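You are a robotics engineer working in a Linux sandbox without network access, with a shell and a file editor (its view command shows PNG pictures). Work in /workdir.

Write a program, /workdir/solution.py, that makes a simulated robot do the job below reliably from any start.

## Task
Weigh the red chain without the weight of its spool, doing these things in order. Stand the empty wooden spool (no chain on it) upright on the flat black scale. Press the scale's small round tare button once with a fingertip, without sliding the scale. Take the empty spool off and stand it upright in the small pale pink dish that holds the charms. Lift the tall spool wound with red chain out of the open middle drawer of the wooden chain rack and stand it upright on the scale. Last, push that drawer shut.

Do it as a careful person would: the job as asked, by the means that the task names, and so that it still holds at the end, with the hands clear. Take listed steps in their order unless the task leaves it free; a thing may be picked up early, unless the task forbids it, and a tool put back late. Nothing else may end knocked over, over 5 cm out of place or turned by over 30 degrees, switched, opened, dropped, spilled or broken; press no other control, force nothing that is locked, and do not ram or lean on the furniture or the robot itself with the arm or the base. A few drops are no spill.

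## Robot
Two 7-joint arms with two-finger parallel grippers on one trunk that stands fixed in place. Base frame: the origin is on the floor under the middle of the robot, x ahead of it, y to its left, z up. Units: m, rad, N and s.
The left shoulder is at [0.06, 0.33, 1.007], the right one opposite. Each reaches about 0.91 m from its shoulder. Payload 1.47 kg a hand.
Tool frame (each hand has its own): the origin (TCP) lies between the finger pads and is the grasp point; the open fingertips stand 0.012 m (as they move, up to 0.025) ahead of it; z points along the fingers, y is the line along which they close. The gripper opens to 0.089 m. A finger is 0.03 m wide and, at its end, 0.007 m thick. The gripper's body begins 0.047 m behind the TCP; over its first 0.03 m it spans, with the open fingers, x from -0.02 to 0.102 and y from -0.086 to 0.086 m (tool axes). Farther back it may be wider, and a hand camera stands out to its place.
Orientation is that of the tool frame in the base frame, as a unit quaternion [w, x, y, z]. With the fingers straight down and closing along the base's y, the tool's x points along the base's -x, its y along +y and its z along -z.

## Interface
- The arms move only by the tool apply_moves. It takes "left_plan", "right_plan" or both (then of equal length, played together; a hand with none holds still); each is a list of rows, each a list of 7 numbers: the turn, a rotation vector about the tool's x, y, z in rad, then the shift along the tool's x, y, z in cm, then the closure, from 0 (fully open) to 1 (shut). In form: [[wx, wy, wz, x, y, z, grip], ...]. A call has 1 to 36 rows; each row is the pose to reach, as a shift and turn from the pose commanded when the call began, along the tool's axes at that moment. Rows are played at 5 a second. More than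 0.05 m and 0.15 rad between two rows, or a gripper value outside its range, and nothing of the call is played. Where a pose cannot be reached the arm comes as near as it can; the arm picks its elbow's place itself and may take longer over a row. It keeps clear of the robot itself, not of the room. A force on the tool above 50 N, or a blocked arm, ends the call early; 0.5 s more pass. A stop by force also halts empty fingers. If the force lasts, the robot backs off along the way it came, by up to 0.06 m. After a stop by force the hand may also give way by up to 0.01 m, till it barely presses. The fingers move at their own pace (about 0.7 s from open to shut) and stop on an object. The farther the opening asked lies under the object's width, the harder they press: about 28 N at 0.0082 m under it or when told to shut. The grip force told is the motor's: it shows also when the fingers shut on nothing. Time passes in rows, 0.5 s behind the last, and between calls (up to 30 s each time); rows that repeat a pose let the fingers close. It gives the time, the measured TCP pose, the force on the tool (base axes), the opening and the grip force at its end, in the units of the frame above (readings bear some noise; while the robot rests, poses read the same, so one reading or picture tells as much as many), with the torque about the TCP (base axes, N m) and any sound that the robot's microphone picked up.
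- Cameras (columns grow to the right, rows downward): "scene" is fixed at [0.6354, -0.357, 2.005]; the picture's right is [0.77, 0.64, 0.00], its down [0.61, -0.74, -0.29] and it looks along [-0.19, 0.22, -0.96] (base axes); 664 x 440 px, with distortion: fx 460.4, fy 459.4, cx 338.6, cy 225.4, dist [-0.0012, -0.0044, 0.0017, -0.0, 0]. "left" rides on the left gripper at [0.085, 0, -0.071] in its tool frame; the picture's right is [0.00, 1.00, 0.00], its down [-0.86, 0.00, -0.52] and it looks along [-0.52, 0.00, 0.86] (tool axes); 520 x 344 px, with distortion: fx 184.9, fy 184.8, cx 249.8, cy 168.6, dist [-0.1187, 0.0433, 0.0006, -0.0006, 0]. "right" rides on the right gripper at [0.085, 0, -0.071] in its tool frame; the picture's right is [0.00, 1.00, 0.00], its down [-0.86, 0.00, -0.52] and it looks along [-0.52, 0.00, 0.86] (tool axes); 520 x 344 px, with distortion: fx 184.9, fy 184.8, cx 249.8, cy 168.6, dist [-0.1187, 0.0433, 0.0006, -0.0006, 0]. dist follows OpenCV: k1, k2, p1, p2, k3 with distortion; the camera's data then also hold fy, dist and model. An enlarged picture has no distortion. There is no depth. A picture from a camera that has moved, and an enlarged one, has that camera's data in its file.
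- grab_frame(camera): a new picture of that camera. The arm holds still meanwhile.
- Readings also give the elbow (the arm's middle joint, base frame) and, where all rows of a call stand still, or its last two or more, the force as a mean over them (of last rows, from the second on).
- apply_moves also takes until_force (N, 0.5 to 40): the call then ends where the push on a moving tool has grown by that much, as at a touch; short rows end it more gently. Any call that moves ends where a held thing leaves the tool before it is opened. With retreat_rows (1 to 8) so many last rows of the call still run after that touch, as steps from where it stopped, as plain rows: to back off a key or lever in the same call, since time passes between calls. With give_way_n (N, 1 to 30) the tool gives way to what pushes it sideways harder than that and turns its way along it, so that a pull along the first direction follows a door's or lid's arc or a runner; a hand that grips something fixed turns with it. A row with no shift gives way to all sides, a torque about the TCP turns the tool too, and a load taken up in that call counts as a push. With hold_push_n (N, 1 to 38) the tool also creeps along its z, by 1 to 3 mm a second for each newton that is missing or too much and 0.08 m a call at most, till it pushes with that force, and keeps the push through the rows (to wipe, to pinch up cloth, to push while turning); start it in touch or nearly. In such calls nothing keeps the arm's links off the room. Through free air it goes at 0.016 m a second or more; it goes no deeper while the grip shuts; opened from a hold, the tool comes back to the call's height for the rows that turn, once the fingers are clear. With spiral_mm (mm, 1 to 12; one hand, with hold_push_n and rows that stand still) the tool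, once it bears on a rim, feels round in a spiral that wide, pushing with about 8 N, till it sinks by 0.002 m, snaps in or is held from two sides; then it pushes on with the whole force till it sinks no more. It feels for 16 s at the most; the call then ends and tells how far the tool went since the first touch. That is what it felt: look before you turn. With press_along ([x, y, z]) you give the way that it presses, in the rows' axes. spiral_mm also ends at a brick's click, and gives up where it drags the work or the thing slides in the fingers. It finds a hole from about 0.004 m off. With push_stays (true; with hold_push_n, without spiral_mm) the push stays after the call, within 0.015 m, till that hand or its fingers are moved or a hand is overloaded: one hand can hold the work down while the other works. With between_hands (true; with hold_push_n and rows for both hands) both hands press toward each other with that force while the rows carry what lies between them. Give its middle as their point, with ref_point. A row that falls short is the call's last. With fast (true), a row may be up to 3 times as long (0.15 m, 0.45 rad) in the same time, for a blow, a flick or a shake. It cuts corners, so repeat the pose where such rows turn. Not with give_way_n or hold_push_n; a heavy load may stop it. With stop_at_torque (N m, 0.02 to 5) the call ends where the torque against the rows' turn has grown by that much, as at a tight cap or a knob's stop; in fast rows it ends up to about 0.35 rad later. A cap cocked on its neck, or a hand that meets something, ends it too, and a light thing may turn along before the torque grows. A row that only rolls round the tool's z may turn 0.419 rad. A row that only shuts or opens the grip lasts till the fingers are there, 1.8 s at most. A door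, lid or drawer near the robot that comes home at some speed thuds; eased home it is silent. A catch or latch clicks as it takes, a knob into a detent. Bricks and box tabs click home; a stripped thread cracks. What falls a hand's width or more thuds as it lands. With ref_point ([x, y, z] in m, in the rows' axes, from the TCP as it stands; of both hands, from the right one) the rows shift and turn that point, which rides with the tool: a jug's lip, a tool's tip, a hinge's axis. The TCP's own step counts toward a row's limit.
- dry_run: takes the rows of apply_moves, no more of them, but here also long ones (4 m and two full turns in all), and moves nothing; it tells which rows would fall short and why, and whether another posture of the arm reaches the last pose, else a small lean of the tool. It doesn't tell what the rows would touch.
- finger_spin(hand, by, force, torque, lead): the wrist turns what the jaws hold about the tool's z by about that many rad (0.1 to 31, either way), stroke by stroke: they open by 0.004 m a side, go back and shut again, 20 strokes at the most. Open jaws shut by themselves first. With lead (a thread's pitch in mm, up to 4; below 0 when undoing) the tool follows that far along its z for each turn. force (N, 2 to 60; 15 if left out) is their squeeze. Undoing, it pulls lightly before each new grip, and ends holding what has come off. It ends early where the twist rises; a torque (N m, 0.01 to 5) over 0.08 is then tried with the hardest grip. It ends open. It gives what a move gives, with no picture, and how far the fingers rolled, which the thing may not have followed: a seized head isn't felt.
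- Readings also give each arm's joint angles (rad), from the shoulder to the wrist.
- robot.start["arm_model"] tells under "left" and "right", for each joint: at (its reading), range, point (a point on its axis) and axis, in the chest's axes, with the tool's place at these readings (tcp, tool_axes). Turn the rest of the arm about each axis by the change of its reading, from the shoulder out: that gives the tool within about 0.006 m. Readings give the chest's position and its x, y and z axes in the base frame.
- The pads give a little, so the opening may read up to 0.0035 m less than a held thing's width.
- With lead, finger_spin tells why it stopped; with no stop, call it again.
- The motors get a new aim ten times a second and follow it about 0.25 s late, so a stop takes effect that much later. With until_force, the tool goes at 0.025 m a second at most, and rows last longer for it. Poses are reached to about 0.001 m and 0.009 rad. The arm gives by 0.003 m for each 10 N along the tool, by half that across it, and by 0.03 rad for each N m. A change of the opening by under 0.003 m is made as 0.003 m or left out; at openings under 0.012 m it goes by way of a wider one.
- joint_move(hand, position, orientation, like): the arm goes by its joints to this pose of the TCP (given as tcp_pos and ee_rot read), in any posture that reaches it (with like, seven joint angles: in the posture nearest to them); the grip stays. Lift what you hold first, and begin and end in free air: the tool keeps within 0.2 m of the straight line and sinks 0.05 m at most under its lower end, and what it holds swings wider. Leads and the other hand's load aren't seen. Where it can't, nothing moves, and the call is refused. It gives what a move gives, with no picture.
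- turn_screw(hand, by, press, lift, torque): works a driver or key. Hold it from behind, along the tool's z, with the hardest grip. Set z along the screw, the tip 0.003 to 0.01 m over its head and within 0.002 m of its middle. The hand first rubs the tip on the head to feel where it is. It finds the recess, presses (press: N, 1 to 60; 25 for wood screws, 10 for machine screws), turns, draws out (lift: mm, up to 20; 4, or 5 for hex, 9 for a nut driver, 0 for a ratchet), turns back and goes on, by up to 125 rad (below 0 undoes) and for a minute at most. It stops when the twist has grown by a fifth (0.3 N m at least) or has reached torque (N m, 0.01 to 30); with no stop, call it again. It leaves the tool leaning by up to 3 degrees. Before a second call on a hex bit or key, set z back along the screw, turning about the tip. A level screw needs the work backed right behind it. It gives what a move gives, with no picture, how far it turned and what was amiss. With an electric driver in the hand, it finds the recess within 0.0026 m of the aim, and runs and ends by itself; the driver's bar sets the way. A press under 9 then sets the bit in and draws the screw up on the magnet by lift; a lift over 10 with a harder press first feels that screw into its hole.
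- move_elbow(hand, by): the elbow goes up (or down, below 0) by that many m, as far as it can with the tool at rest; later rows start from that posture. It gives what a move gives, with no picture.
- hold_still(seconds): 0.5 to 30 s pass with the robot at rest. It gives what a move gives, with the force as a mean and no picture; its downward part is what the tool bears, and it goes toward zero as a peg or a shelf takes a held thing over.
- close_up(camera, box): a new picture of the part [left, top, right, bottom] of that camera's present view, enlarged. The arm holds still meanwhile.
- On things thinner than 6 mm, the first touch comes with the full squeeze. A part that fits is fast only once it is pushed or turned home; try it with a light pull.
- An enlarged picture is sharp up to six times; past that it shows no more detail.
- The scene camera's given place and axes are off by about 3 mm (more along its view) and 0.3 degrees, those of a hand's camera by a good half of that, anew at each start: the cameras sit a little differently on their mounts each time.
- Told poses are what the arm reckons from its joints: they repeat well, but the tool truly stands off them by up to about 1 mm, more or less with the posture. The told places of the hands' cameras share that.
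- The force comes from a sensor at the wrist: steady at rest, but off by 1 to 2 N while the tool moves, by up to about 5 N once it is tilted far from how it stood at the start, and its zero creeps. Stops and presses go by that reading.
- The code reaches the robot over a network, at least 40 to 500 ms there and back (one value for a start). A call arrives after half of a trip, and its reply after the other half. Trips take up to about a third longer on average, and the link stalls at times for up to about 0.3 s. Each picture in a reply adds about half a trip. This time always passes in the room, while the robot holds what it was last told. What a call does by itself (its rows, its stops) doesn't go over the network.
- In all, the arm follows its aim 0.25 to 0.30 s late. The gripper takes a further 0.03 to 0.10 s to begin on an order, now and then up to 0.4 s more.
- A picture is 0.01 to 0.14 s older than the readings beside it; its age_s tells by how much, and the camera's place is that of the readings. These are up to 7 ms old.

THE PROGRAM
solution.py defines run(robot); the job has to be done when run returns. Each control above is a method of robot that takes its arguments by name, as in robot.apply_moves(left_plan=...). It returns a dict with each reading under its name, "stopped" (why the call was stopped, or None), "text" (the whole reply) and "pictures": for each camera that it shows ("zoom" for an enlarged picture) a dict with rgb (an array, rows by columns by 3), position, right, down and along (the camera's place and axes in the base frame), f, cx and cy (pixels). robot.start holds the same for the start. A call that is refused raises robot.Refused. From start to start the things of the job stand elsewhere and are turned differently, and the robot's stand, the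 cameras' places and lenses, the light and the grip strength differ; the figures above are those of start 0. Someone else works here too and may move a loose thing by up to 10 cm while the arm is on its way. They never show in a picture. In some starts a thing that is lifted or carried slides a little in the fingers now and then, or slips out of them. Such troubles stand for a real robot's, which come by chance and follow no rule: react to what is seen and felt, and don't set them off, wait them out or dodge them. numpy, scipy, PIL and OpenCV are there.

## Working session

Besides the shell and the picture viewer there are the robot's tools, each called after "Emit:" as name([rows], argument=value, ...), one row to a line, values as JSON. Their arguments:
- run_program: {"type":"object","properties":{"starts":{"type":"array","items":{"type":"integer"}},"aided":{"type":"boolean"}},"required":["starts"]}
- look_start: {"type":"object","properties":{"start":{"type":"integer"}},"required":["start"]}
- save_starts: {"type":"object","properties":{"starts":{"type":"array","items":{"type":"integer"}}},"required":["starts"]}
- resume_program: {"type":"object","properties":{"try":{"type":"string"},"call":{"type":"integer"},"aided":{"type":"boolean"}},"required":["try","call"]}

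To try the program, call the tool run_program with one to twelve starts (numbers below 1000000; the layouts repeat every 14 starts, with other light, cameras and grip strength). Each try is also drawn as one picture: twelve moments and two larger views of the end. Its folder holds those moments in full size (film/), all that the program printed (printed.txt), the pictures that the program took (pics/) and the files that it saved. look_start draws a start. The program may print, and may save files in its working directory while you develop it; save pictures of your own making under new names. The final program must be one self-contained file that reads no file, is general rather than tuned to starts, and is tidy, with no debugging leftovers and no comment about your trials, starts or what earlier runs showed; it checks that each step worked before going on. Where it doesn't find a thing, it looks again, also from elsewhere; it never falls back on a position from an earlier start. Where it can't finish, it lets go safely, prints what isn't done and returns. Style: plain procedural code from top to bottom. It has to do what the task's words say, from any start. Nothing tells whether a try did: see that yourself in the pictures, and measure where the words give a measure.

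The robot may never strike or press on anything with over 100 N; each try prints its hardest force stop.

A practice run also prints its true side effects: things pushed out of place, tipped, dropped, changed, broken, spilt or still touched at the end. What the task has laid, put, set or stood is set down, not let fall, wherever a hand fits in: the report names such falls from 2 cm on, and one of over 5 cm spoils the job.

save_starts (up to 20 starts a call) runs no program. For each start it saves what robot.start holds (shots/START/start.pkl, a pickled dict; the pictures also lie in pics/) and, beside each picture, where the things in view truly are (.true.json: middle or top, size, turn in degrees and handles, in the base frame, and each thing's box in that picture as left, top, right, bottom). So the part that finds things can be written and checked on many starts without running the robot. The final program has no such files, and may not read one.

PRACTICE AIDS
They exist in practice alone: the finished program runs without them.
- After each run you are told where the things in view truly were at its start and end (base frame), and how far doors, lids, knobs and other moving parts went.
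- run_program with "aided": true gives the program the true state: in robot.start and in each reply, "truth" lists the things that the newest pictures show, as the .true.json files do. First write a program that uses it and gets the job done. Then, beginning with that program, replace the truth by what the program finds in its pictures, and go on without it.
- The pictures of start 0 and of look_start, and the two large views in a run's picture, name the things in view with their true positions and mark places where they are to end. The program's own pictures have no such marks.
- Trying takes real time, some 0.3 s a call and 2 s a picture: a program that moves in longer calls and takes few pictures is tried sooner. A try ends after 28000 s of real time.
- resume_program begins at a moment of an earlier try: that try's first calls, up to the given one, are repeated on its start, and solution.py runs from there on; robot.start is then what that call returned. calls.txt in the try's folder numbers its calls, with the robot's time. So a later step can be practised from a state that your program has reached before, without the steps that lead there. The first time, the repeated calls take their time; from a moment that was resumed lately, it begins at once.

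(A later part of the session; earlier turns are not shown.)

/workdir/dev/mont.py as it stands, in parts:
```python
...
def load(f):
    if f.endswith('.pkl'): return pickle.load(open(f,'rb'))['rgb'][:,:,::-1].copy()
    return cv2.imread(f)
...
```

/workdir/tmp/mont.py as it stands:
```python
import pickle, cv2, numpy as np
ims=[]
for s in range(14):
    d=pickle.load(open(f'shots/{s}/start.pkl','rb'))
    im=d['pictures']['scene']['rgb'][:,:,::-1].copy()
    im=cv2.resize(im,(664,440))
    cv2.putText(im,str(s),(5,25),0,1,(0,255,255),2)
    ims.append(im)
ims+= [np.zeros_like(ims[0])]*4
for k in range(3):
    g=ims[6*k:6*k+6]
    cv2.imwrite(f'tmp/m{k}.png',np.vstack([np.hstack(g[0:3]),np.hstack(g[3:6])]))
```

```bash
cd /workdir && ls && cat src/a_head.py src/b_geom.py src/c_plan.py
```

```text
dev
pics
runs
shots
solution.py
src
start0
tmp
"""Tare the scale with the empty spool, then put the spool of red chain on it.

Lengths are in metres and angles in radians, in the robot's base frame.
A hand's pose is [x, y, z, heading, tilt]: the jaws close along a level line,
and the fingers lean from straight down toward the heading by the tilt, with
the hand's camera on top.
"""
import cv2
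import numpy as np
from scipy.spatial.transform import Rotation

HANDS = ("left", "right")
DEG = np.pi / 180
UP = np.array([0.0, 0.0, 1.0])

# Sizes of the things and of the furniture.
BENCH_Z = 0.94
CLUTTER_Z = BENCH_Z + 0.045         # the small things on the bench stay under this
SPOOL_R, SPOOL_H, BORE_R = 0.0135, 0.043, 0.0035
DISH_R, DISH_Z = 0.048, BENCH_Z + 0.022
DISH_FLOOR_R, DISH_FLOOR_Z = 0.038, BENCH_Z + 0.004
CHARM_H = 0.002
SCALE_Z = BENCH_Z + 0.018
SCALE_HALF, SCALE_CORNER = (0.085, 0.11), 0.021
PAN_AT, DISPLAY_AT, BUTTON_AT = (0.0, 0.018), (0.0, -0.086), (0.056, -0.086)
DISPLAY_HALF = (0.030, 0.012)
BUTTON_R, BUTTON_Z = 0.009, SCALE_Z + 0.003

# The rack's frame lies at the front foot of its right side: x runs the way
# that the drawers shut, y along them. Solids: x0, x1, y0, y1, z0, z1, slant.
TRAY_Z = BENCH_Z + 0.14
DRAWER_TRAVEL = 0.125
DRAWER_POST = (-0.076, 0.028, BENCH_Z + 0.2)   # bare wood beside the hanging chains
DRAWER_SOLIDS = [(-0.094, -0.056, 0.02, 0.397, 0.115, 0.242, 0.22),
                 (-0.06, 0.072, 0.011, 0.406, 0.13, 0.198, 0.0)]
RACK_SOLIDS = [(-0.004, 0.26, 0.0, 0.417, 0.0, 0.375, 0.265),
               (-0.05, 0.4, 0.43, 0.8, 0.0, 0.6, 0.0),
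               (-0.6, 0.4, 0.53, 0.8, 0.0, 1.0, 0.0)]

# The gripper, in tool axes.
FULL_WIDTH = 0.0887
STRADDLE = 0.048                    # opening for a spool that stands free
DRAWER_STRADDLE = 0.039             # fits between the pegs of the drawer
FLANGE_AT = np.array([0.0, 0.0, -0.001])         # where a free spool's top is held
DRAWER_FLANGE_AT = np.array([-0.005, 0.0, 0.007])
DRAWER_TILT = 20 * DEG              # clears the drawer's front and the drawer above
FINGERTIP = np.array([-0.015, 0.0, 0.023])       # the lower edge of the shut fingers
FINGER_BALLS = np.array([(0.007, 0.005, 0.015, 0.011), (-0.007, 0.005, 0.015, 0.011),
                         (0.0, 0.007, -0.006, 0.016), (0.0, 0.012, -0.032, 0.018),
                         (0.0, 0.037, -0.055, 0.018)])
HAND_BALLS = np.array([(0.003, y, z, 0.036) for y in (-0.025, 0.025) for z in (-0.075, -0.105, -0.135)]
                      + [(0.0, 0.0, z, 0.048) for z in (-0.17, -0.21, -0.25)]
                      + [(-0.04, 0.0, -0.105, 0.027), (0.06, 0.0, -0.11, 0.015), (0.092, 0.0, -0.083, 0.021)])
LINK_R = 0.06

# The way of the spool's foot off its peg and out of the drawer: back, up and the tool's tilt.
WAY_OUT = [(0.0, 0.0, DRAWER_TILT), (0.0, 0.022, DRAWER_TILT), (0.0, 0.04, 24 * DEG),
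           (-0.004, 0.078, 32 * DEG), (-0.004, 0.12, 41 * DEG), (0.1, 0.125, 42 * DEG)]

arms = {}       # each arm's joints, from robot.start
now = {}        # the newest readings
closure = {}    # what each gripper was last told
found = {}      # where the things were last seen
held = {}       # the hand that holds a spool, and how


class Stuck(Exception):
    """A step of the job can't be done."""


# ---------------------------------------------------------------- geometry

def wrap(angle):
    return (angle + np.pi) % (2 * np.pi) - np.pi


def level(heading):
    """The level unit vector of a heading."""
    return np.stack([np.cos(heading), np.sin(heading), np.zeros_like(heading)], -1)


def on(thing, local, z=0.0):
    """The base-frame point at height z for a point given in a thing's own frame."""
    return (np.array([thing[0], thing[1], z])
            + local[0] * level(thing[2]) + local[1] * level(thing[2] + np.pi / 2))


def gap(a, b):
    """The level distance between points."""
    return np.linalg.norm(np.asarray(a)[..., :2] - np.asarray(b)[..., :2], axis=-1)


def tool_axes(pose):
    """The rotation matrices of poses."""
    ahead, tilt = level(pose[..., 3]), pose[..., 4:5]
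    x = ahead * np.cos(tilt) + UP * np.sin(tilt)
    z = ahead * np.sin(tilt) - UP * np.cos(tilt)
    return np.stack([x, np.cross(z, x), z], -1)


def pose_for(point, tool_point, heading, tilt):
    """The poses that bring a point of the tool to a point of the room."""
    heading, tilt = np.broadcast_arrays(heading, tilt)
    pose = np.stack([0 * tilt, 0 * tilt, 0 * tilt, heading, tilt], -1)
    pose[..., :3] = point - tool_axes(pose) @ tool_point
    return pose


def shifted(pose, back=0.0, up=0.0):
    """The pose drawn back against its heading and raised."""
    pose = np.array(pose)
    pose[..., :3] += up * UP - back * level(pose[..., 3])
    return pose


def hover(pose):
    """The pose from which a hand looks at its work and goes in."""
    return shifted(pose, 0.03, 0.06)


# ---------------------------------------------------------------- the arms' reach

def load_arms(start):
    chest = np.array(start["chest position"])
    for hand in HANDS:
        model = start["arm_model"][hand]
        axis = np.array(model["axis"])
        arms[hand] = dict(at=np.array(model["at"]), range=np.array(model["range"]),
                          point=np.array(model["point"]) + chest, tcp=np.array(model["tcp"]) + chest,
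                          axis=axis / np.linalg.norm(axis, axis=1, keepdims=True),
                          tool=Rotation.from_matrix(np.transpose(model["tool_axes"])).as_matrix())


def bearing(hand, point):
    """The heading from a hand's shoulder to points."""
    away = np.asarray(point)[..., :2] - arms[hand]["point"][0, :2]
    return np.arctan2(away[..., 1], away[..., 0])


def forward(hand, q):
    """TCP, tool axes, joint points and joint axes for rows of joint angles."""
    arm = arms[hand]
    turn, shift = np.tile(np.eye(3), (len(q), 1, 1)), np.zeros((len(q), 3))
    points, axes = [], []
    for point, axis, angle in zip(arm["point"], arm["axis"], (q - arm["at"]).T):
        points.append(turn @ point + shift)
        axes.append(turn @ axis)
        skew, angle = np.cross(np.eye(3), axis), angle[:, None, None]
        turn = turn @ (np.eye(3) + np.sin(angle) * skew + (1 - np.cos(angle)) * (skew @ skew))
        shift = points[-1] - turn @ point
    return turn @ arm["tcp"] + shift, turn @ arm["tool"], np.stack(points, 1), np.stack(axes, 1)


def follow(hand, q, poses, rounds):
    """The joint angles near q that reach the poses, and by how much each misses."""
    goal, limits = tool_axes(poses), arms[hand]["range"]
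    for left in range(rounds, -1, -1):
        tcp, tool, points, axes = forward(hand, q)
        twist = Rotation.from_matrix(goal @ tool.transpose(0, 2, 1)).as_rotvec()
        error = np.hstack([poses[:, :3] - tcp, 0.3 * twist])
        if not left:
            return q, np.linalg.norm(error, axis=1)
        rates = np.concatenate([np.cross(axes, tcp[:, None] - points), 0.3 * axes], 2)
        weights = np.linalg.solve(rates.transpose(0, 2, 1) @ rates + 2e-4 * np.eye(6), error[..., None])
        step = (rates @ weights)[..., 0]
        step /= np.maximum(1, np.abs(step).max(1, keepdims=True) / 0.3)
        q = np.clip(q + step, limits[:, 0] + 0.01, limits[:, 1] - 0.01)


def easy_posture(hand, poses):
    """Joint angles for poses with the elbow up, and whether each pose is reached so."""
    sign, toward = np.sign(arms[hand]["axis"][0, 2]), bearing(hand, poses)
    q = np.tile([0.0, 0.1, 0.0, 1.6, 0.0, 1.5, 0.0], (len(poses), 1))
    q[:, 0], q[:, 6] = sign * toward, sign * wrap(toward - poses[:, 3])
    q[:, 5] -= poses[:, 4]
    q, miss = follow(hand, q, poses, 14)
    return q, (miss < 0.001) & (q[:, 3] > 0.62) & (q[:, 3] < 2.85) & (np.abs(q[:, 6]) < 2.8)


def balls(hand, q, width):
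    """Centres and radii of balls that cover the gripper, what it holds, and the arm."""
    tcp, tool, points, _ = forward(hand, q)
    finger = FINGER_BALLS + (0, width / 2, 0, 0)
    local = [finger, finger * (1, -1, 1, 1), HAND_BALLS]
    if held.get("hand") == hand:
        local.append([(*(held["top"] - held["axis"] * depth), 0.015) for depth in (0.01, SPOOL_H - 0.012)])
    local = np.vstack(local)
    links = [points[:, a] + share * (points[:, b] - points[:, a])
             for a, b in ((0, 2), (3, 4)) for share in (0, 0.2, 0.4, 0.6, 0.8, 1)]
    centres = np.hstack([tcp[:, None] + local[:, :3] @ tool.transpose(0, 2, 1), np.stack(links, 1)])
    return centres, np.append(local[:, 3], [LINK_R] * len(links))


def solid_distance(points, frame, solid):
    """The distance from points to a slanted box that is given in a thing's frame."""
    x0, x1, y0, y1, z0, z1, slant = solid
    local = points - (frame[0], frame[1], BENCH_Z)
    z = local[..., 2]
    x, y = local @ level(frame[2]) - slant * (z - z0), local @ level(frame[2] + np.pi / 2)
    out = np.stack([np.maximum(x0 - x, x - x1), np.maximum(y0 - y, y - y1), np.maximum(z0 - z, z - z1)])
    return np.linalg.norm(np.maximum(out, 0), axis=0) + np.minimum(out.max(0), 0)


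def rack_solids():
    rack = found["rack"]
    drawer = (*on(rack, (found["pushed"], 0))[:2], rack[2])
    return [(rack, solid) for solid in RACK_SOLIDS] + [(drawer, solid) for solid in DRAWER_SOLIDS]


def room(hand, q, width, solids, other_arm=False):
    """The free room round the arm in each posture."""
    centres, radii = balls(hand, q, width)
    free = np.min([solid_distance(centres, frame, solid) for frame, solid in solids], axis=0)
    if other_arm:
        other = other_hand(hand)
        theirs, their_radii = balls(other, np.array([now[other + "_joint angles"]]), now[other + "_width"])
        for centre, radius in zip(theirs[0], their_radii):
            free = np.minimum(free, np.linalg.norm(centres - centre, axis=-1) - radius - 0.02)
    return (free - radii).min(1)


def other_hand(hand):
    return HANDS[hand == "left"]


def strain(hand, stages, width, solids):
    """How awkward each choice is, given its pose at every stage; infinite where it can't be done."""
    cost = 0.15 * np.abs(wrap(stages[0][:, 3] - bearing(hand, stages[0])))
    for poses in stages:
        q, reached = easy_posture(hand, poses)
        free = room(hand, q, width, solids)
        cost = cost + np.maximum(1.0 - q[:, 3], 0) * 2 + np.maximum(0.04 - free, 0) * 20
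        cost[~reached | (free < 0.012)] = np.inf
    return cost


def grid(*values):
    """Every combination of the values, as flat arrays."""
    return [column.ravel() for column in np.meshgrid(*values, indexing="ij")]


def plan_route(hand, goal):
    """Poses that lead a hand to the goal, clear of the room and of the other arm."""
    start = hand_pose(hand)
    goal = np.array(goal)
    goal[3] = bearing(hand, goal) + wrap(goal[3] - bearing(hand, goal))
    q_start, q_goal = np.array([now[hand + "_joint angles"]]), easy_posture(hand, goal[None])[0]
    width = now[hand + "_width"]
    solids = rack_solids() + [((0, 0, 0.0), (-2, 2, -2, 2, -1, CLUTTER_Z - BENCH_Z - 0.015, 0))]
    for name in ("empty", "red"):
        if name in found and name != held.get("name"):
            top = found[name]["top"]
            solids.append(((top[0], top[1], 0.0), (-0.014, 0.014, -0.014, 0.014, 0, top[2] - BENCH_Z, 0)))
    needed = min(0.03, room(hand, np.vstack([q_start, q_goal]), width, solids, True).min() - 0.004)
    straight = np.linspace(start, goal, 4)
    shoulder = arms[hand]["point"][0]
    random = np.random.default_rng(0)
    for count, spread in ((1, 0), (60, 0.4), (120, 1.0), (240, 1.0)):
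        corners = np.tile(straight, (count, 1, 1))
        if spread:
            via = corners[:, 1:3]
            via[...] = np.stack([start, goal]) + random.uniform(0, 0.5, (count, 2, 1)) * [goal - start, start - goal]
            via[..., :2] += random.uniform(-0.1, 0.6 * spread, (count, 2, 1)) * (shoulder[:2] - via[..., :2])
            via[..., :3] += random.uniform((-0.12, -0.12, 0), (0.12, 0.12, 0.25), (count, 2, 3)) * spread
            if held.get("hand") != hand:
                via[..., 4] += random.uniform(-0.2, 0.5, (count, 2)) * spread
        paths = np.concatenate([np.linspace(corners[:, k], corners[:, k + 1], 15)[1:] for k in range(3)])
        q, alive, effort = np.repeat(q_start, count, 0), np.arange(count), np.zeros(count)
        for poses in paths:
            reached, miss = follow(hand, q, poses[alive], 3)
            effort[alive] += np.linalg.norm(reached - q, axis=1)
            fine = ((miss < 0.003) & (reached[:, 3] > min(0.55, q_start[0, 3]) - 0.03) & (reached[:, 3] < 2.9)
                    & (room(hand, reached, width, solids, True) > needed))
            q, alive = reached[fine], alive[fine]
            if not len(alive):
                break
        if len(alive):
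            effort = effort[alive] + 2 * np.linalg.norm(q - q_goal, axis=1)
            return corners[alive[np.argmin(effort)], 1:]
    return None
```

```bash
cd /workdir && cat src/d_move.py dev/aided_job.py
```

```text
# ---------------------------------------------------------------- moving

def note(reply):
    now.update({key: value for key, value in reply.items() if key != "pictures"})
    return reply


def hand_frame(hand):
    w, x, y, z = now[hand + "_ee_rot"]
    return np.array(now[hand + "_tcp_pos"]), Rotation.from_quat([x, y, z, w]).as_matrix()


def hand_pose(hand):
    """A hand's pose, with the heading counted the way that the wrist is wound."""
    tcp, tool = hand_frame(hand)
    heading = np.arctan2(tool[0, 1], -tool[1, 1])
    wound = bearing(hand, tcp) - np.sign(arms[hand]["axis"][0, 2]) * now[hand + "_joint angles"][6]
    return np.array([*tcp, wound + wrap(heading - wound), np.arctan2(tool[2, 0], -tool[2, 2])])


def play(robot, hand, poses, **options):
    """One call with a row for each pose. Tells why it was stopped, or None."""
    tcp, tool = hand_frame(hand)
    poses = np.array(poses)
    turns = Rotation.from_matrix(tool.T @ tool_axes(poses)).as_rotvec()
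    rows = np.column_stack([turns, 100 * (poses[:, :3] - tcp) @ tool, np.full(len(poses), closure[hand])])
    return note(robot.apply_moves(**{hand + "_plan": rows.tolist()}, **options))["stopped"]


def steps(start, corners, stride):
    """Poses along straight legs from the start through the corners, a stride apart at most."""
    poses = []
    for corner in corners:
        corner = np.array(corner)
        turn = np.linalg.norm(corner[3:] - start[3:])
        count = int(max(np.linalg.norm(corner[:3] - start[:3]) / stride, turn / 0.12)) + 1
        poses += list(np.linspace(start, corner, count + 1)[1:])
        start = corner
    return poses


def move(robot, hand, corners, stride=0.015, wound=False, **options):
    """Move a hand along straight legs. Tells why it was stopped, or None."""
    start, corners = hand_pose(hand), np.array(corners)
    if not wound:
        corners[:, 3] = start[3] + wrap(corners[:, 3] - start[3])
    poses = steps(start, corners, stride)
    poses.append(poses[-1])
    for part in np.array_split(poses, (len(poses) + 23) // 24):
        stopped = play(robot, hand, part, **options)
        if stopped:
            return stopped
    return None


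def arrived(hand, pose, within=0.004):
    tcp, tool = hand_frame(hand)
    return np.linalg.norm(tcp - pose[:3]) < within and np.trace(tool.T @ tool_axes(pose)) > 2.998


def set_width(robot, hand, width):
    closure[hand] = float(np.clip(1 - width / FULL_WIDTH, 0, 1))
    note(robot.apply_moves(**{hand + "_plan": [[0.0] * 6 + [closure[hand]]] * 3}))


def travel(robot, hand, goal):
    """Bring a hand to a pose through free air. Tells False if it lost its spool on the way."""
    for _ in range(4):
        route = plan_route(hand, goal)
        if route is None:
            raise Stuck(f"the {hand} hand finds no free way")
        laden = held.get("hand") == hand
        move(robot, hand, route, stride=0.025 if laden else 0.04, wound=True)
        if laden and not holding(hand):
            return False
        if arrived(hand, goal):
            return True
    raise Stuck(f"the {hand} hand doesn't get to its place")


def holding(hand):
    return 0.008 < now[hand + "_width"] < 2 * SPOOL_R + 0.005


def park(robot, hand):
    """Draw a hand back beside its shoulder, out of the other's way and out of the picture."""
    shoulder = arms[hand]["point"][0]
    side = np.sign(shoulder[1])
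    outward, tilt = grid(side * np.array([-10, 5, 20, 35]) * DEG, np.array([10, 25]) * DEG)
    poses = pose_for(shoulder + 0.27 * level(outward) + 0.24 * UP, np.zeros(3), outward, tilt)
    cost = strain(hand, [poses], FULL_WIDTH, rack_solids()) - side * outward
    if np.isfinite(cost.min()) and not arrived(hand, poses[np.argmin(cost)], 0.02):
        travel(robot, hand, poses[np.argmin(cost)])


import pickle, time
TRUE={}
_note=note
def note(reply):
    for t in reply.get('truth',[]): TRUE[t['name']]=dict(t,t=reply.get('t'))
    return _note(reply)
_play=play
def play(robot,hand,poses,**o):
    s=_play(robot,hand,poses,**o)
    print('  %.1f'%now['t'],hand,len(poses),'to',np.round(poses[-1],3),'err',np.round(1000*(hand_frame(hand)[0]-poses[-1][:3]),1),'q',now[hand+'_joint angles'],'F',now[hand+'_wrist_force'],'w',now[hand+'_width'],now[hand+'_grasp_force'],s or '',[l for l in now['text'].split('\n') if 'sound' in l or 'reach' in l or 'hear' in l])
    return s
def proj(p,X):
    X=np.asarray(X,float); d=X-p['position']
    x=d@p['right']/(d@p['along']); y=d@p['down']/(d@p['along'])
    if 'dist' in p and p['dist'] is not None:
        k1,k2,p1,p2,k3=p['dist']; r=x*x+y*y; s=1+k1*r+k2*r*r+k3*r**3
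        x,y=x*s+2*p1*x*y+p2*(r+2*x*x),y*s+p1*(r+2*y*y)+2*p2*x*y
    return np.stack([p['f']*x+p['cx'],p.get('fy',p['f'])*y+p['cy']],-1)
N=[0]
def keep(p,name):
    N[0]+=1; p=dict(p); p['state']={k:v for k,v in now.items() if k not in('text','arm_model')}
    pickle.dump(p,open(f'x_{N[0]:02d}_{name}.pkl','wb'))
def look(robot,cam,name,X=None,m=0.04):
    p=note(robot.grab_frame(camera=cam))['pictures'][cam]; keep(p,name)
    if X is not None:
        H,W=p['rgb'].shape[:2]; half=min(H/2,max(H/12,m*p['f']/((np.array(X)-p['position'])@p['along']))); u,v=proj(p,X)
        u=np.clip(u,half*1.5,W-half*1.5); v=np.clip(v,half,H-half)
        keep(note(robot.close_up(camera=cam,box=[int(k) for k in(u-half*1.5,v-half,u+half*1.5,v+half)]))['pictures']['zoom'],name+'_z')
    old=dict(found); sync()
    for k in('scale','dish'):
        if gap(old[k],found[k])>0.003: print('MOVED',k,old[k],found[k])
    for k in('empty','red'):
        if k!=held.get('name') and gap(old[k]['top'],found[k]['top'])>0.003: print('MOVED',k,old[k],found[k])
NAME={'empty':'empty spool','red':'red enamel chain spool'}
def sync():
    t=TRUE['bench scale']; found['scale']=np.array([*t['centre'][:2],t['yaw']*DEG])
    found['dish']=np.array([*TRUE['charm dish']['top'][:2],0.])
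    for k,n in NAME.items(): t=TRUE[n]; found[k]=dict(top=np.array([*t['centre'][:2],t['foot_top_z'][0]+SPOOL_H]))
def report(name):
    t=TRUE[NAME[name]]
    s=''
    if held:
        tcp,tool=hand_frame(held['hand']); s=np.round(1000*(t['centre']-tcp)@tool,1)
    print('   TRUTH',name,t['centre'],'tilt',t['tilt'],t['foot_top_z'],'at',t['t'],'in tool',s)

def set_poses(hand,spots,fees,top,grasp_tilt):
    axis=UP@tool_axes(np.array([0,0,0,0,grasp_tilt]))
    spot,swing,lean=grid(np.arange(len(spots)),np.arange(-60,61,20)*DEG,np.array([0,5,10])*DEG)
    poses=pose_for(spots[spot]+np.outer(SPOOL_R*np.sin(lean),UP),top-SPOOL_H*axis,bearing(hand,spots[spot])+swing,grasp_tilt+lean)
    cost=strain(hand,[poses,hover(poses)],STRADDLE,rack_solids())+fees[spot]+lean*3
    return poses[np.argmin(cost)],cost.min()
def goal_spots(goal):
    if goal=='dish': return np.array([[*found['dish'][:2],DISH_FLOOR_Z+CHARM_H]]),np.zeros(1)
    if goal=='scale':
        r,a=grid([0.015,0.03],np.arange(8)*45*DEG); r=np.append(0,r);a=np.append(0,a)
        return on(found['scale'],PAN_AT,SCALE_Z)+r[:,None]*level(a),r*20
    u,v=grid([-0.02,0.02],[-0.1,-0.13])
    return np.array([on(found['rack'],p,BENCH_Z) for p in zip(u,v)]),np.zeros(4)
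def way_out(top):
    return np.array([pose_for(top+(up-SPOOL_H)*UP-back*level(found['rack'][2]),DRAWER_FLANGE_AT-SPOOL_H*UP@tool_axes(np.array([0,0,0,0,DRAWER_TILT])),found['rack'][2],tilt) for back,up,tilt in WAY_OUT])
def plan_carry(name,goal):
    top=found[name]['top']; best=(np.inf,None,None)
    for hand in HANDS:
        if top[2]>TRAY_Z:
            way=way_out(top)
            if easy_posture(hand,way)[1].all():
                c=set_poses(hand,*goal_spots(goal),DRAWER_FLANGE_AT,DRAWER_TILT)[1]+2*max(0,1-easy_posture(hand,way)[0][:,3].min())
                if c<best[0]: best=(c,hand,way[0])
            continue
        for tilt in np.arange(20,51,10)*DEG:
            poses=pose_for(top,FLANGE_AT,bearing(hand,top)+np.arange(-60,61,20)*DEG,tilt)
            cost=strain(hand,[poses,hover(poses)],STRADDLE,rack_solids())
            if not np.isfinite(cost.min()): continue
            c=cost.min()+abs(tilt-30*DEG)*0.5+set_poses(hand,*goal_spots(goal),FLANGE_AT,tilt)[1]
            if c<best[0]: best=(c,hand,poses[np.argmin(cost)])
    return best
def carry(robot,name,goal):
    for attempt in range(4):
        t0=time.time()
        c,hand,grasp=plan_carry(name,goal); to=goal
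        if hand is None: c,hand,grasp=plan_carry(name,'bench'); to='bench'
        print('CARRY',name,to,hand,round(c,2),np.round(grasp,3),round(time.time()-t0,1))
        park(robot,other_hand(hand))
        top=found[name]['top']; drawer=top[2]>TRAY_Z
        if drawer:
            set_width(robot,hand,DRAWER_STRADDLE); way=way_out(top)
            travel(robot,hand,way[-1]); look(robot,hand,'front'); move(robot,hand,way[-2:-1]); look(robot,hand,'red',top,0.05)
            move(robot,hand,way[3:1:-1]); look(robot,hand,'red2',top,0.03); report(name)
            move(robot,hand,way[1::-1],0.005,until_force=6)
        else:
            set_width(robot,hand,STRADDLE); travel(robot,hand,hover(grasp)); look(robot,hand,name,top)
            if gap(top,found[name]['top'])>0.003: continue
            move(robot,hand,[grasp],0.01); look(robot,hand,'open'); report(name)
        set_width(robot,hand,0)
        at=DRAWER_FLANGE_AT if drawer else FLANGE_AT
        held.update(hand=hand,name=name,top=at,axis=UP@tool_axes(grasp))
        look(robot,hand,'held',top,0.03); report(name)
        if drawer:
            move(robot,hand,way[1:3],0.005); look(robot,hand,'lifted'); report(name); move(robot,hand,way[3:])
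        else: move(robot,hand,[shifted(grasp,0,0.02),hover(grasp)],0.01)
        look(robot,hand,'lifted'); report(name)
        for k in range(3):
            pose,c=set_poses(hand,*goal_spots(to),at,grasp[4]); before=goal_spots(to)[0][0]
            print('SET',np.round(pose,3),c)
            ok=holding(hand) and travel(robot,hand,hover(pose))
            look(robot,hand,'over_'+to,before,0.06); report(name)
            if not ok or gap(before,goal_spots(to)[0][0])<0.003: break
        if not ok:
            print('LOST',now['text']); held.clear(); note(robot.hold_still(seconds=2)); look(robot,'scene','lost'); report(name)
            return False
        move(robot,hand,[shifted(pose,0,0.025),shifted(pose,0,0.008)],0.01)
        move(robot,hand,[shifted(pose,0,-0.006)],0.001,until_force=3)
        look(robot,hand,'down'); report(name)
        set_width(robot,hand,STRADDLE); held.clear()
        move(robot,hand,[shifted(pose,0.005,0.02),hover(pose)],0.01)
        look(robot,hand,'placed',before+SPOOL_H*UP); report(name)
        if to==goal: return True
def tare(robot):
    b=on(found['scale'],BUTTON_AT,BUTTON_Z); best=(np.inf,)
    top=found['empty']['top']
    solids=rack_solids()+[((top[0],top[1],0.),(-.014,.014,-.014,.014,0,top[2]-BENCH_Z,0))]
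    for hand in HANDS:
        swing,tilt=grid(np.arange(-60,61,20)*DEG,np.arange(20,51,5)*DEG)
        poses=pose_for(b,FINGERTIP,bearing(hand,b)+swing,tilt)
        cost=strain(hand,[poses,hover(poses)],0,solids)+abs(tilt-25*DEG)*0.5+0.3*gap(hand_frame(hand)[0],b)
        if cost.min()<best[0]: best=(cost.min(),hand,poses[np.argmin(cost)])
    c,hand,pose=best; print('TARE',hand,c,pose)
    park(robot,other_hand(hand)); set_width(robot,hand,FULL_WIDTH)
    travel(robot,hand,hover(pose)); look(robot,hand,'button',on(found['scale'],(0.02,-0.086),SCALE_Z),0.055)
    b=on(found['scale'],BUTTON_AT,BUTTON_Z); pose=pose_for(b,FINGERTIP,pose[3],pose[4])
    set_width(robot,hand,0)
    move(robot,hand,[shifted(pose,0,0.025),shifted(pose,0,0.006)],0.01)
    rows=steps(hand_pose(hand),[shifted(pose,0,-0.008)],0.001)
    rows+=[shifted(rows[-1],0,0.008),shifted(rows[-1],0,0.02)]
    play(robot,hand,rows,until_force=6,retreat_rows=2); print(now['text'])
    move(robot,hand,[hover(pose)],0.01); set_width(robot,hand,FULL_WIDTH)
    look(robot,hand,'tared',on(found['scale'],(0.02,-0.086),SCALE_Z),0.055)
def shut(robot):
    rack=found['rack']; post=on(rack,DRAWER_POST,DRAWER_POST[2]); way=level(rack[2]); best=(np.inf,)
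    tip=FINGERTIP*(-1,1,1)
    for hand in HANDS:
        swing,tilt=grid(np.arange(-30,31,10)*DEG,np.arange(50,86,5)*DEG)
        stages=[pose_for(post+way*d,tip,rack[2]+swing,tilt) for d in(-0.06,0.02,DRAWER_TRAVEL+0.01)]
        cost=strain(hand,stages[:1],0,rack_solids())+strain(hand,stages[1:],0,[(rack,s) for s in RACK_SOLIDS[1:]])+abs(swing)+abs(tilt-70*DEG)*0.3
        if cost.min()<best[0]: best=(cost.min(),hand,[s[np.argmin(cost)] for s in stages])
    c,hand,(a,b,e)=best; print('SHUT',hand,c,a)
    park(robot,other_hand(hand)); set_width(robot,hand,FULL_WIDTH); travel(robot,hand,a); look(robot,hand,'post',post,0.08)
    set_width(robot,hand,0)
    for d in(-0.01,0.02,0.06,0.10,0.115): move(robot,hand,[pose_for(post+way*d,tip,a[3],a[4])],0.01)
    move(robot,hand,[e],0.002,until_force=10); print(now['text'], (hand_frame(hand)[0]+hand_frame(hand)[1]@tip-post)@way)
    move(robot,hand,[pose_for(post+way*0.04,tip,a[3],a[4])]); found['pushed']=DRAWER_TRAVEL
    set_width(robot,hand,FULL_WIDTH); look(robot,hand,'shut',post+way*0.125,0.08)
    park(robot,hand); look(robot,'scene','end')
def run(robot):
    note(robot.start); load_arms(robot.start); closure.update(left=0.,right=0.); sync()
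    t=TRUE[NAME['red']]; a=(t['yaw']+90)*DEG
    found['rack']=np.array([*(np.array(t['centre'])-0.151*level(a+np.pi/2))[:2],a]); found['pushed']=0.
    if not carry(robot,'empty','scale'): return
    tare(robot)
    if not carry(robot,'empty','dish'): return
    if not carry(robot,'red','scale'): return
    shut(robot)
```

```bash
cd /workdir && cat dev/geo.py dev/fake.py dev/mont.py; ls runs
```

```text
exec(open('/workdir/dev/base.py').read())
def L(run,name): return pickle.load(open(f'/workdir/runs/{run}/x_{name}.pkl','rb'))
def ray(p,uv):
    K=np.array([[p['f'],0,p['cx']],[0,p.get('fy',p['f']),p['cy']],[0,0,1]])
    xy=cv2.undistortPointsIter(np.array(uv,float).reshape(-1,1,2),K,np.array(p.get('dist',[0]*5),float),None,None,(3,100,1e-9))[0,0]
    d=p['along']+xy[0]*p['right']+xy[1]*p['down']; return d/np.linalg.norm(d)
def tri(obs):
    A=np.zeros((3,3));b=np.zeros(3)
    for p,uv in obs:
        d=ray(p,uv);M=np.eye(3)-np.outer(d,d);A+=M;b+=M@p['position']
    X=np.linalg.solve(A,b)
    return X,[round(float(np.linalg.norm(proj(p,X)-uv)),1) for p,uv in obs]
def ortho(p,O,a,b,na,nb,res=0.0005,grid=0.02,lab=(0,1)):
    O,a,b=map(lambda v:np.array(v,float),(O,a,b))
    i,j=np.meshgrid(np.arange(int(na/res)),np.arange(int(nb/res)))
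    X=O+i[...,None]*res*a+j[...,None]*res*b
    uv=proj(p,X).astype(np.float32)
    im=cv2.remap(p['rgb'][:,:,::-1].copy(),uv[...,0],uv[...,1],cv2.INTER_CUBIC)
    ov=im.copy()
    if grid:
        for k in np.arange(0,na,grid):
            cv2.line(ov,(int(round(k/res)),0),(int(round(k/res)),im.shape[0]),(0,255,0),1); cv2.putText(im,'%d'%round(1000*(O+a*k)[lab[0]]),(int(k/res)+1,12),0,0.38,(0,255,255),1)
        for k in np.arange(0,nb,grid):
            cv2.line(ov,(0,int(round(k/res))),(im.shape[1],int(round(k/res))),(0,255,0),1); cv2.putText(im,'%d'%round(1000*(O+b*k)[lab[1]]),(1,int(k/res)-2),0,0.38,(0,255,255),1)
    return cv2.addWeighted(im,0.75,ov,0.25,0)
def big(p,k=2,step=20):
    im=cv2.resize(p['rgb'][:,:,::-1].copy(),None,fx=k,fy=k,interpolation=cv2.INTER_CUBIC); ov=im.copy()
    for u in range(0,p['rgb'].shape[1],step):
        x=int((u+.5)*k);cv2.line(ov,(x,0),(x,im.shape[0]),(0,255,0),1); cv2.putText(im,str(u),(x+1,10),0,0.35,(0,255,255),1)
    for v in range(0,p['rgb'].shape[0],step):
        y=int((v+.5)*k);cv2.line(ov,(0,y),(im.shape[1],y),(0,255,0),1); cv2.putText(im,str(v),(0,y-1),0,0.35,(0,255,255),1)
    return cv2.addWeighted(im,0.8,ov,0.2,0)
def things(s):
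    T={}
    for c in ['scene','left','right']:
        for t in json.load(open(f'/workdir/shots/{s%14}/pics/000_{c}.true.json'))['things']: T.setdefault(t['name'],t)
    return T
def rackpose(s):
    t=things(s)['red enamel chain spool']; return np.array(t['centre'][:2]+[0]),np.radians(t['yaw']+90)
def torack(p,s):
    o,a=rackpose(s); R=Rot.from_rotvec([0,0,-a]).as_matrix(); p=dict(p)
    p['position']=R@(p['position']-o)
    for k in('right','down','along'): p[k]=R@p[k]
    return p
# kinematic stand-in for the robot, to test the planning offline
import pickle,json,sys,numpy as np,time
from scipy.spatial.transform import Rotation
def truth(s):
    T={}
    for c in ['scene','left','right']:
        for t in json.load(open(f'/workdir/shots/{s}/pics/000_{c}.true.json'))['things']: T.setdefault(t['name'],t)
    return list(T.values())
def test(s):
    g={}; exec(open('/workdir/solution.py').read(),g)
    st=pickle.load(open(f'/workdir/shots/{s}/start.pkl','rb')); st['truth']=truth(s)
    class R:
        start=st
        def apply_moves(self,**k):
            h='left' if 'left_plan' in k else 'right'; tcp,tool=g['hand_frame'](h); q=np.array([g['now'][h+'_joint angles']])
            for r in k[h+'_plan']:
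                p=tcp+tool@np.array(r[3:6])/100; M=tool@Rotation.from_rotvec(r[:3]).as_matrix()
                pose=np.array([*p,np.arctan2(M[0,1],-M[1,1]),np.arctan2(M[2,0],-M[2,2])]); q,m=g['follow'](h,q,pose[None],5)
            p,M=[a[0] for a in g['forward'](h,q)[:2]]; x,y,z,w=Rotation.from_matrix(M).as_quat()
            return {h+'_tcp_pos':list(p),h+'_ee_rot':[w,x,y,z],h+'_joint angles':list(np.round(q[0],3)),h+'_width':max(0.026,0.0887*(1-r[6])),'stopped':None,'text':''}
    g['look']=lambda *a,**k:None; g['report']=lambda *a:None; g['play']=g['_play']
    sp=g['set_poses']; sw=g['set_width']
    def set_width(robot,hand,w):
        if w>0 and g['held']:
            tcp,tool=g['hand_frame'](hand); top=tcp+tool@g['held']['top']+[0,0,0.006]; g['found'][g['held']['name']]=dict(top=top)
        sw(robot,hand,w)
    g['set_width']=set_width
    t=time.time()
    try: g['run'](R())
    except g['Stuck'] as e: print('STUCK',e)
    print('== start',s,'took',round(time.time()-t,1))
for s in map(int,sys.argv[1:]): test(s)
import sys,cv2,numpy as np,pickle,os
def load(f):
    if f.endswith('.pkl'): return pickle.load(open(f,'rb'))['rgb'][:,:,::-1].copy()
    return cv2.imread(f)
def mont(fs,out,cols=3,W=664,H=440):
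    ims=[]
    for f in fs:
        im=load(f) if isinstance(f,str) else f
        k=min(W/im.shape[1],H/im.shape[0])
        im=cv2.resize(im,(int(im.shape[1]*k),int(im.shape[0]*k)),interpolation=cv2.INTER_AREA if k<1 else cv2.INTER_CUBIC)
        c=np.zeros((H,W,3),np.uint8); c[:im.shape[0],:im.shape[1]]=im
        if isinstance(f,str): cv2.putText(c,os.path.basename(f),(5,18),0,0.55,(0,255,255),1)
        ims.append(c)
    while len(ims)%cols: ims.append(np.zeros((H,W,3),np.uint8))
    cv2.imwrite(out,np.vstack([np.hstack(ims[i:i+cols]) for i in range(0,len(ims),cols)]))
if __name__=='__main__':
    a=sys.argv[1:]
    cols=int(a[0]); W=int(a[1])
    mont(a[2:],'/workdir/tmp/a.png',cols,W,int(W*440/664))
002_start0
003_start0
004_start0
004_start1
004_start2
004_start3
004_start4
004_start5
004_start6
```

Emit:
run_program(starts=[0], aided=true)

```text
start 0: the program crashed; ended at 17 s after 7 calls; force stops 0; side effects: none; picture: runs/005_start0/film.png
truly, at the start (base frame, m): empty spool middle [0.477, -0.414, 0.962], turned -57.0 degrees; bench scale pan top [0.685, -0.162, 0.958], turned 91.0 degrees; bench scale tare button middle [0.788, -0.106, 0.959], slid to -0.0 (shut 0.0, open 0.002); charm dish top [0.701, -0.33, 0.944], turned 63.0 degrees; red enamel chain spool middle [0.596, 0.152, 1.109], turned -90.0 degrees; middle chain drawer middle [0.571, 0.209, 1.106], slid to 0.125 (shut 0.0, open 0.125); bench scale middle [0.703, -0.162, 0.949], turned 91.0 degrees; green bead chain middle [0.529, 0.105, 1.123]; blue enamel chain middle [0.529, 0.125, 1.124]; red enamel chain middle [0.53, 0.145, 1.125]; rainbow enamel chain middle [0.53, 0.165, 1.127]; green enamel chain middle [0.53, 0.204, 1.126]; gold figaro chain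 middle [0.53, 0.223, 1.125]; gold rolo chain middle [0.529, 0.243, 1.124]; gold wheat chain middle [0.53, 0.265, 1.127]; gold ring chain middle [0.53, 0.303, 1.125]
truly, at the end (base frame, m): empty spool middle [0.477, -0.414, 0.962], turned -57.0 degrees; bench scale pan top [0.685, -0.162, 0.958], turned 91.0 degrees; bench scale tare button middle [0.788, -0.106, 0.959], slid to -0.0 (shut 0.0, open 0.002); charm dish top [0.701, -0.33, 0.944], turned 63.0 degrees; red enamel chain spool middle [0.596, 0.152, 1.109], turned -90.0 degrees; middle chain drawer middle [0.571, 0.209, 1.106], slid to 0.125 (shut 0.0, open 0.125); bench scale middle [0.703, -0.162, 0.949], turned 91.0 degrees; double gold curb chain middle [0.53, 0.364, 1.128]; gold ring chain middle [0.53, 0.303, 1.125]; gold wheat chain middle [0.53, 0.265, 1.127]; silver star charm middle [0.687, -0.331, 0.945], turned -177.0 degrees; green enamel chain middle [0.53, 0.204, 1.126]; charm dish middle [0.701, -0.33, 0.952], turned 63.0 degrees; gold flower charm middle [0.708, -0.342, 0.945], turned -57.0 degrees; gold star charm middle [0.707, -0.318, 0.945], turned 63.0 degrees; rainbow enamel chain middle [0.53, 0.165, 1.127]
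truly, parts that move: bench scale tare button slides from 0 (shut) to 2 (open) mm: -0 at the start, -0 to -0 on the way, -0 at the end; middle chain drawer slides from 0 (shut) to 125 (open) mm: 125 at the start, 125 to 125 on the way, 125 at the end
CARRY empty scale right 0.0 [ 0.477 -0.414  0.982 -0.199  0.524] 0.4
  3.9 left 14 to [ 0.321  0.217  1.269 -1.467  0.09 ] err [-0.3 -0.1 -0.4] q [0.216, -0.443, 0.063, 1.566, 0.122, 1.981, -1.143] F [0.0, -0.1, -0.1] w 0.0887 0.1  []
  7.3 left 14 to [0.329 0.354 1.247 0.087 0.175] err [-0.1  0.2 -0.2] q [-0.244, -0.646, 0.075, 1.817, 0.059, 1.798, -0.072] F [0.2, -0.6, 0.1] w 0.0887 0.0  []
  13.0 right 16 to [ 0.366 -0.296  1.159  1.36   0.279] err [ 0.1  0.1 -0.5] q [0.38, -0.62, -0.307, 2.053, 0.086, 1.593, -1.232] F [0.1, 0.1, 0.7] w 0.0488 0.1  []
  16.6 right 15 to [ 0.448 -0.408  1.042 -0.199  0.524] err [-0.1 -0.1  0.8] q [-0.223, -0.668, 0.019, 2.606, 0.033, 0.682, -0.023] F [0.0, 0.1, 0.7] w 0.0488 0.1  []
Traceback (most recent call last):
  File "solution.py", line 535, in run
    if not carry(robot,'empty','scale'): return
           ~~~~~^^^^^^^^^^^^^^^^^^^^^^^
  File "solution.py", line 468, in carry
    set_width(robot,hand,STRADDLE); travel(robot,hand,hover(grasp)); look(robot,hand,name,top)
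                                                                     ~~~~^^^^^^^^^^^^^^^^^^^^^
  File "solution.py", line 406, in look
    old=dict(found); sync()
                     ~~~~^^
  File "solution.py", line 414, in sync
    found['dish']=np.array([*TRUE['charm dish']['top'][:2],0.])
                             ~~~~~~~~~~~~~~~~~~^^^^^^^
KeyError: 'top'
```

```bash
cd /workdir && sed -i "s/TRUE\['charm dish'\]\['top'\]\[:2\]/(TRUE['charm dish'].get('top') or TRUE['charm dish']['centre'])[:2]/" dev/aided_job.py && cat > dev/build_aided.sh <<'E'
cat src/a_head.py src/b_geom.py src/c_plan.py src/d_move.py dev/aided_job.py > solution.py
E
sh dev/build_aided.sh; python - <<'E'
import pickle
p=pickle.load(open('/workdir/runs/005_start0/x_01_empty.pkl','rb'))
for t in p['state']['truth']: print(t)
E
```

```text
{'name': 'empty spool', 'centre': [0.477, -0.414, 0.962], 'size': [0.027, 0.027, 0.043], 'yaw': -57.0, 'tilt': 0, 'foot_top_z': [0.94, 0.983]}
{'name': 'bench scale pan', 'top': [0.685, -0.162, 0.958], 'size': [0.146, 0.14], 'yaw': 91.0}
{'name': 'bench scale tare button', 'centre': [0.788, -0.106, 0.959], 'handles': [[0.788, -0.106, 0.961]], 'moves': 'slides', 'axis': [0.0, 0.0, -1.0], 'now': -0.0, 'shut_open': [0.0, 0.002]}
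{'name': 'charm dish', 'top': [0.701, -0.33, 0.944], 'size': [0.057, 0.057], 'yaw': 63.0}
{'name': 'red enamel chain spool', 'centre': [0.596, 0.152, 1.109], 'size': [0.027, 0.027, 0.059], 'yaw': -90.0, 'tilt': 0, 'foot_top_z': [1.08, 1.138]}
{'name': 'middle chain drawer', 'centre': [0.571, 0.209, 1.106], 'handles': [[0.528, 0.026, 1.146]], 'moves': 'slides', 'axis': [-1.0, 0.0, 0.0], 'now': 0.125, 'shut_open': [0.0, 0.125]}
{'name': 'bench scale', 'centre': [0.703, -0.162, 0.949], 'size': [0.17, 0.22, 0.018], 'yaw': 91.0, 'tilt': 0, 'foot_top_z': [0.94, 0.958]}
{'name': 'double gold curb chain', 'centre': [0.53, 0.364, 1.128], 'corners': [[0.539, 0.364, 1.165], [0.521, 0.364, 1.091], [0.521, 0.364, 1.091], [0.539, 0.364, 1.165]], 'top_z': 1.165}
{'name': 'gold ring chain', 'centre': [0.53, 0.303, 1.125], 'corners': [[0.539, 0.303, 1.165], [0.52, 0.304, 1.086], [0.52, 0.304, 1.086], [0.539, 0.303, 1.165]], 'top_z': 1.165}
{'name': 'gold wheat chain', 'centre': [0.53, 0.265, 1.127], 'corners': [[0.54, 0.264, 1.168], [0.52, 0.265, 1.085], [0.52, 0.265, 1.085], [0.54, 0.264, 1.168]], 'top_z': 1.168}
{'name': 'silver star charm', 'centre': [0.687, -0.331, 0.945], 'size': [0.016, 0.016, 0.002], 'yaw': -177.0, 'tilt': 0, 'foot_top_z': [0.944, 0.946]}
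{'name': 'green enamel chain', 'centre': [0.53, 0.204, 1.126], 'corners': [[0.539, 0.203, 1.166], [0.52, 0.204, 1.086], [0.52, 0.204, 1.086], [0.539, 0.203, 1.166]], 'top_z': 1.166}
{'name': 'charm dish', 'centre': [0.701, -0.33, 0.952], 'size': [0.096, 0.094, 0.023], 'yaw': 63.0, 'tilt': 0, 'foot_top_z': [0.94, 0.963]}
{'name': 'gold flower charm', 'centre': [0.708, -0.342, 0.945], 'size': [0.016, 0.016, 0.002], 'yaw': -57.0, 'tilt': 0, 'foot_top_z': [0.944, 0.946]}
{'name': 'gold star charm', 'centre': [0.707, -0.318, 0.945], 'size': [0.016, 0.016, 0.002], 'yaw': 63.0, 'tilt': 0, 'foot_top_z': [0.944, 0.946]}
{'name': 'rainbow enamel chain', 'centre': [0.53, 0.165, 1.127], 'corners': [[0.54, 0.164, 1.167], [0.52, 0.165, 1.087], [0.52, 0.165, 1.087], [0.54, 0.164, 1.167]], 'top_z': 1.167}
```

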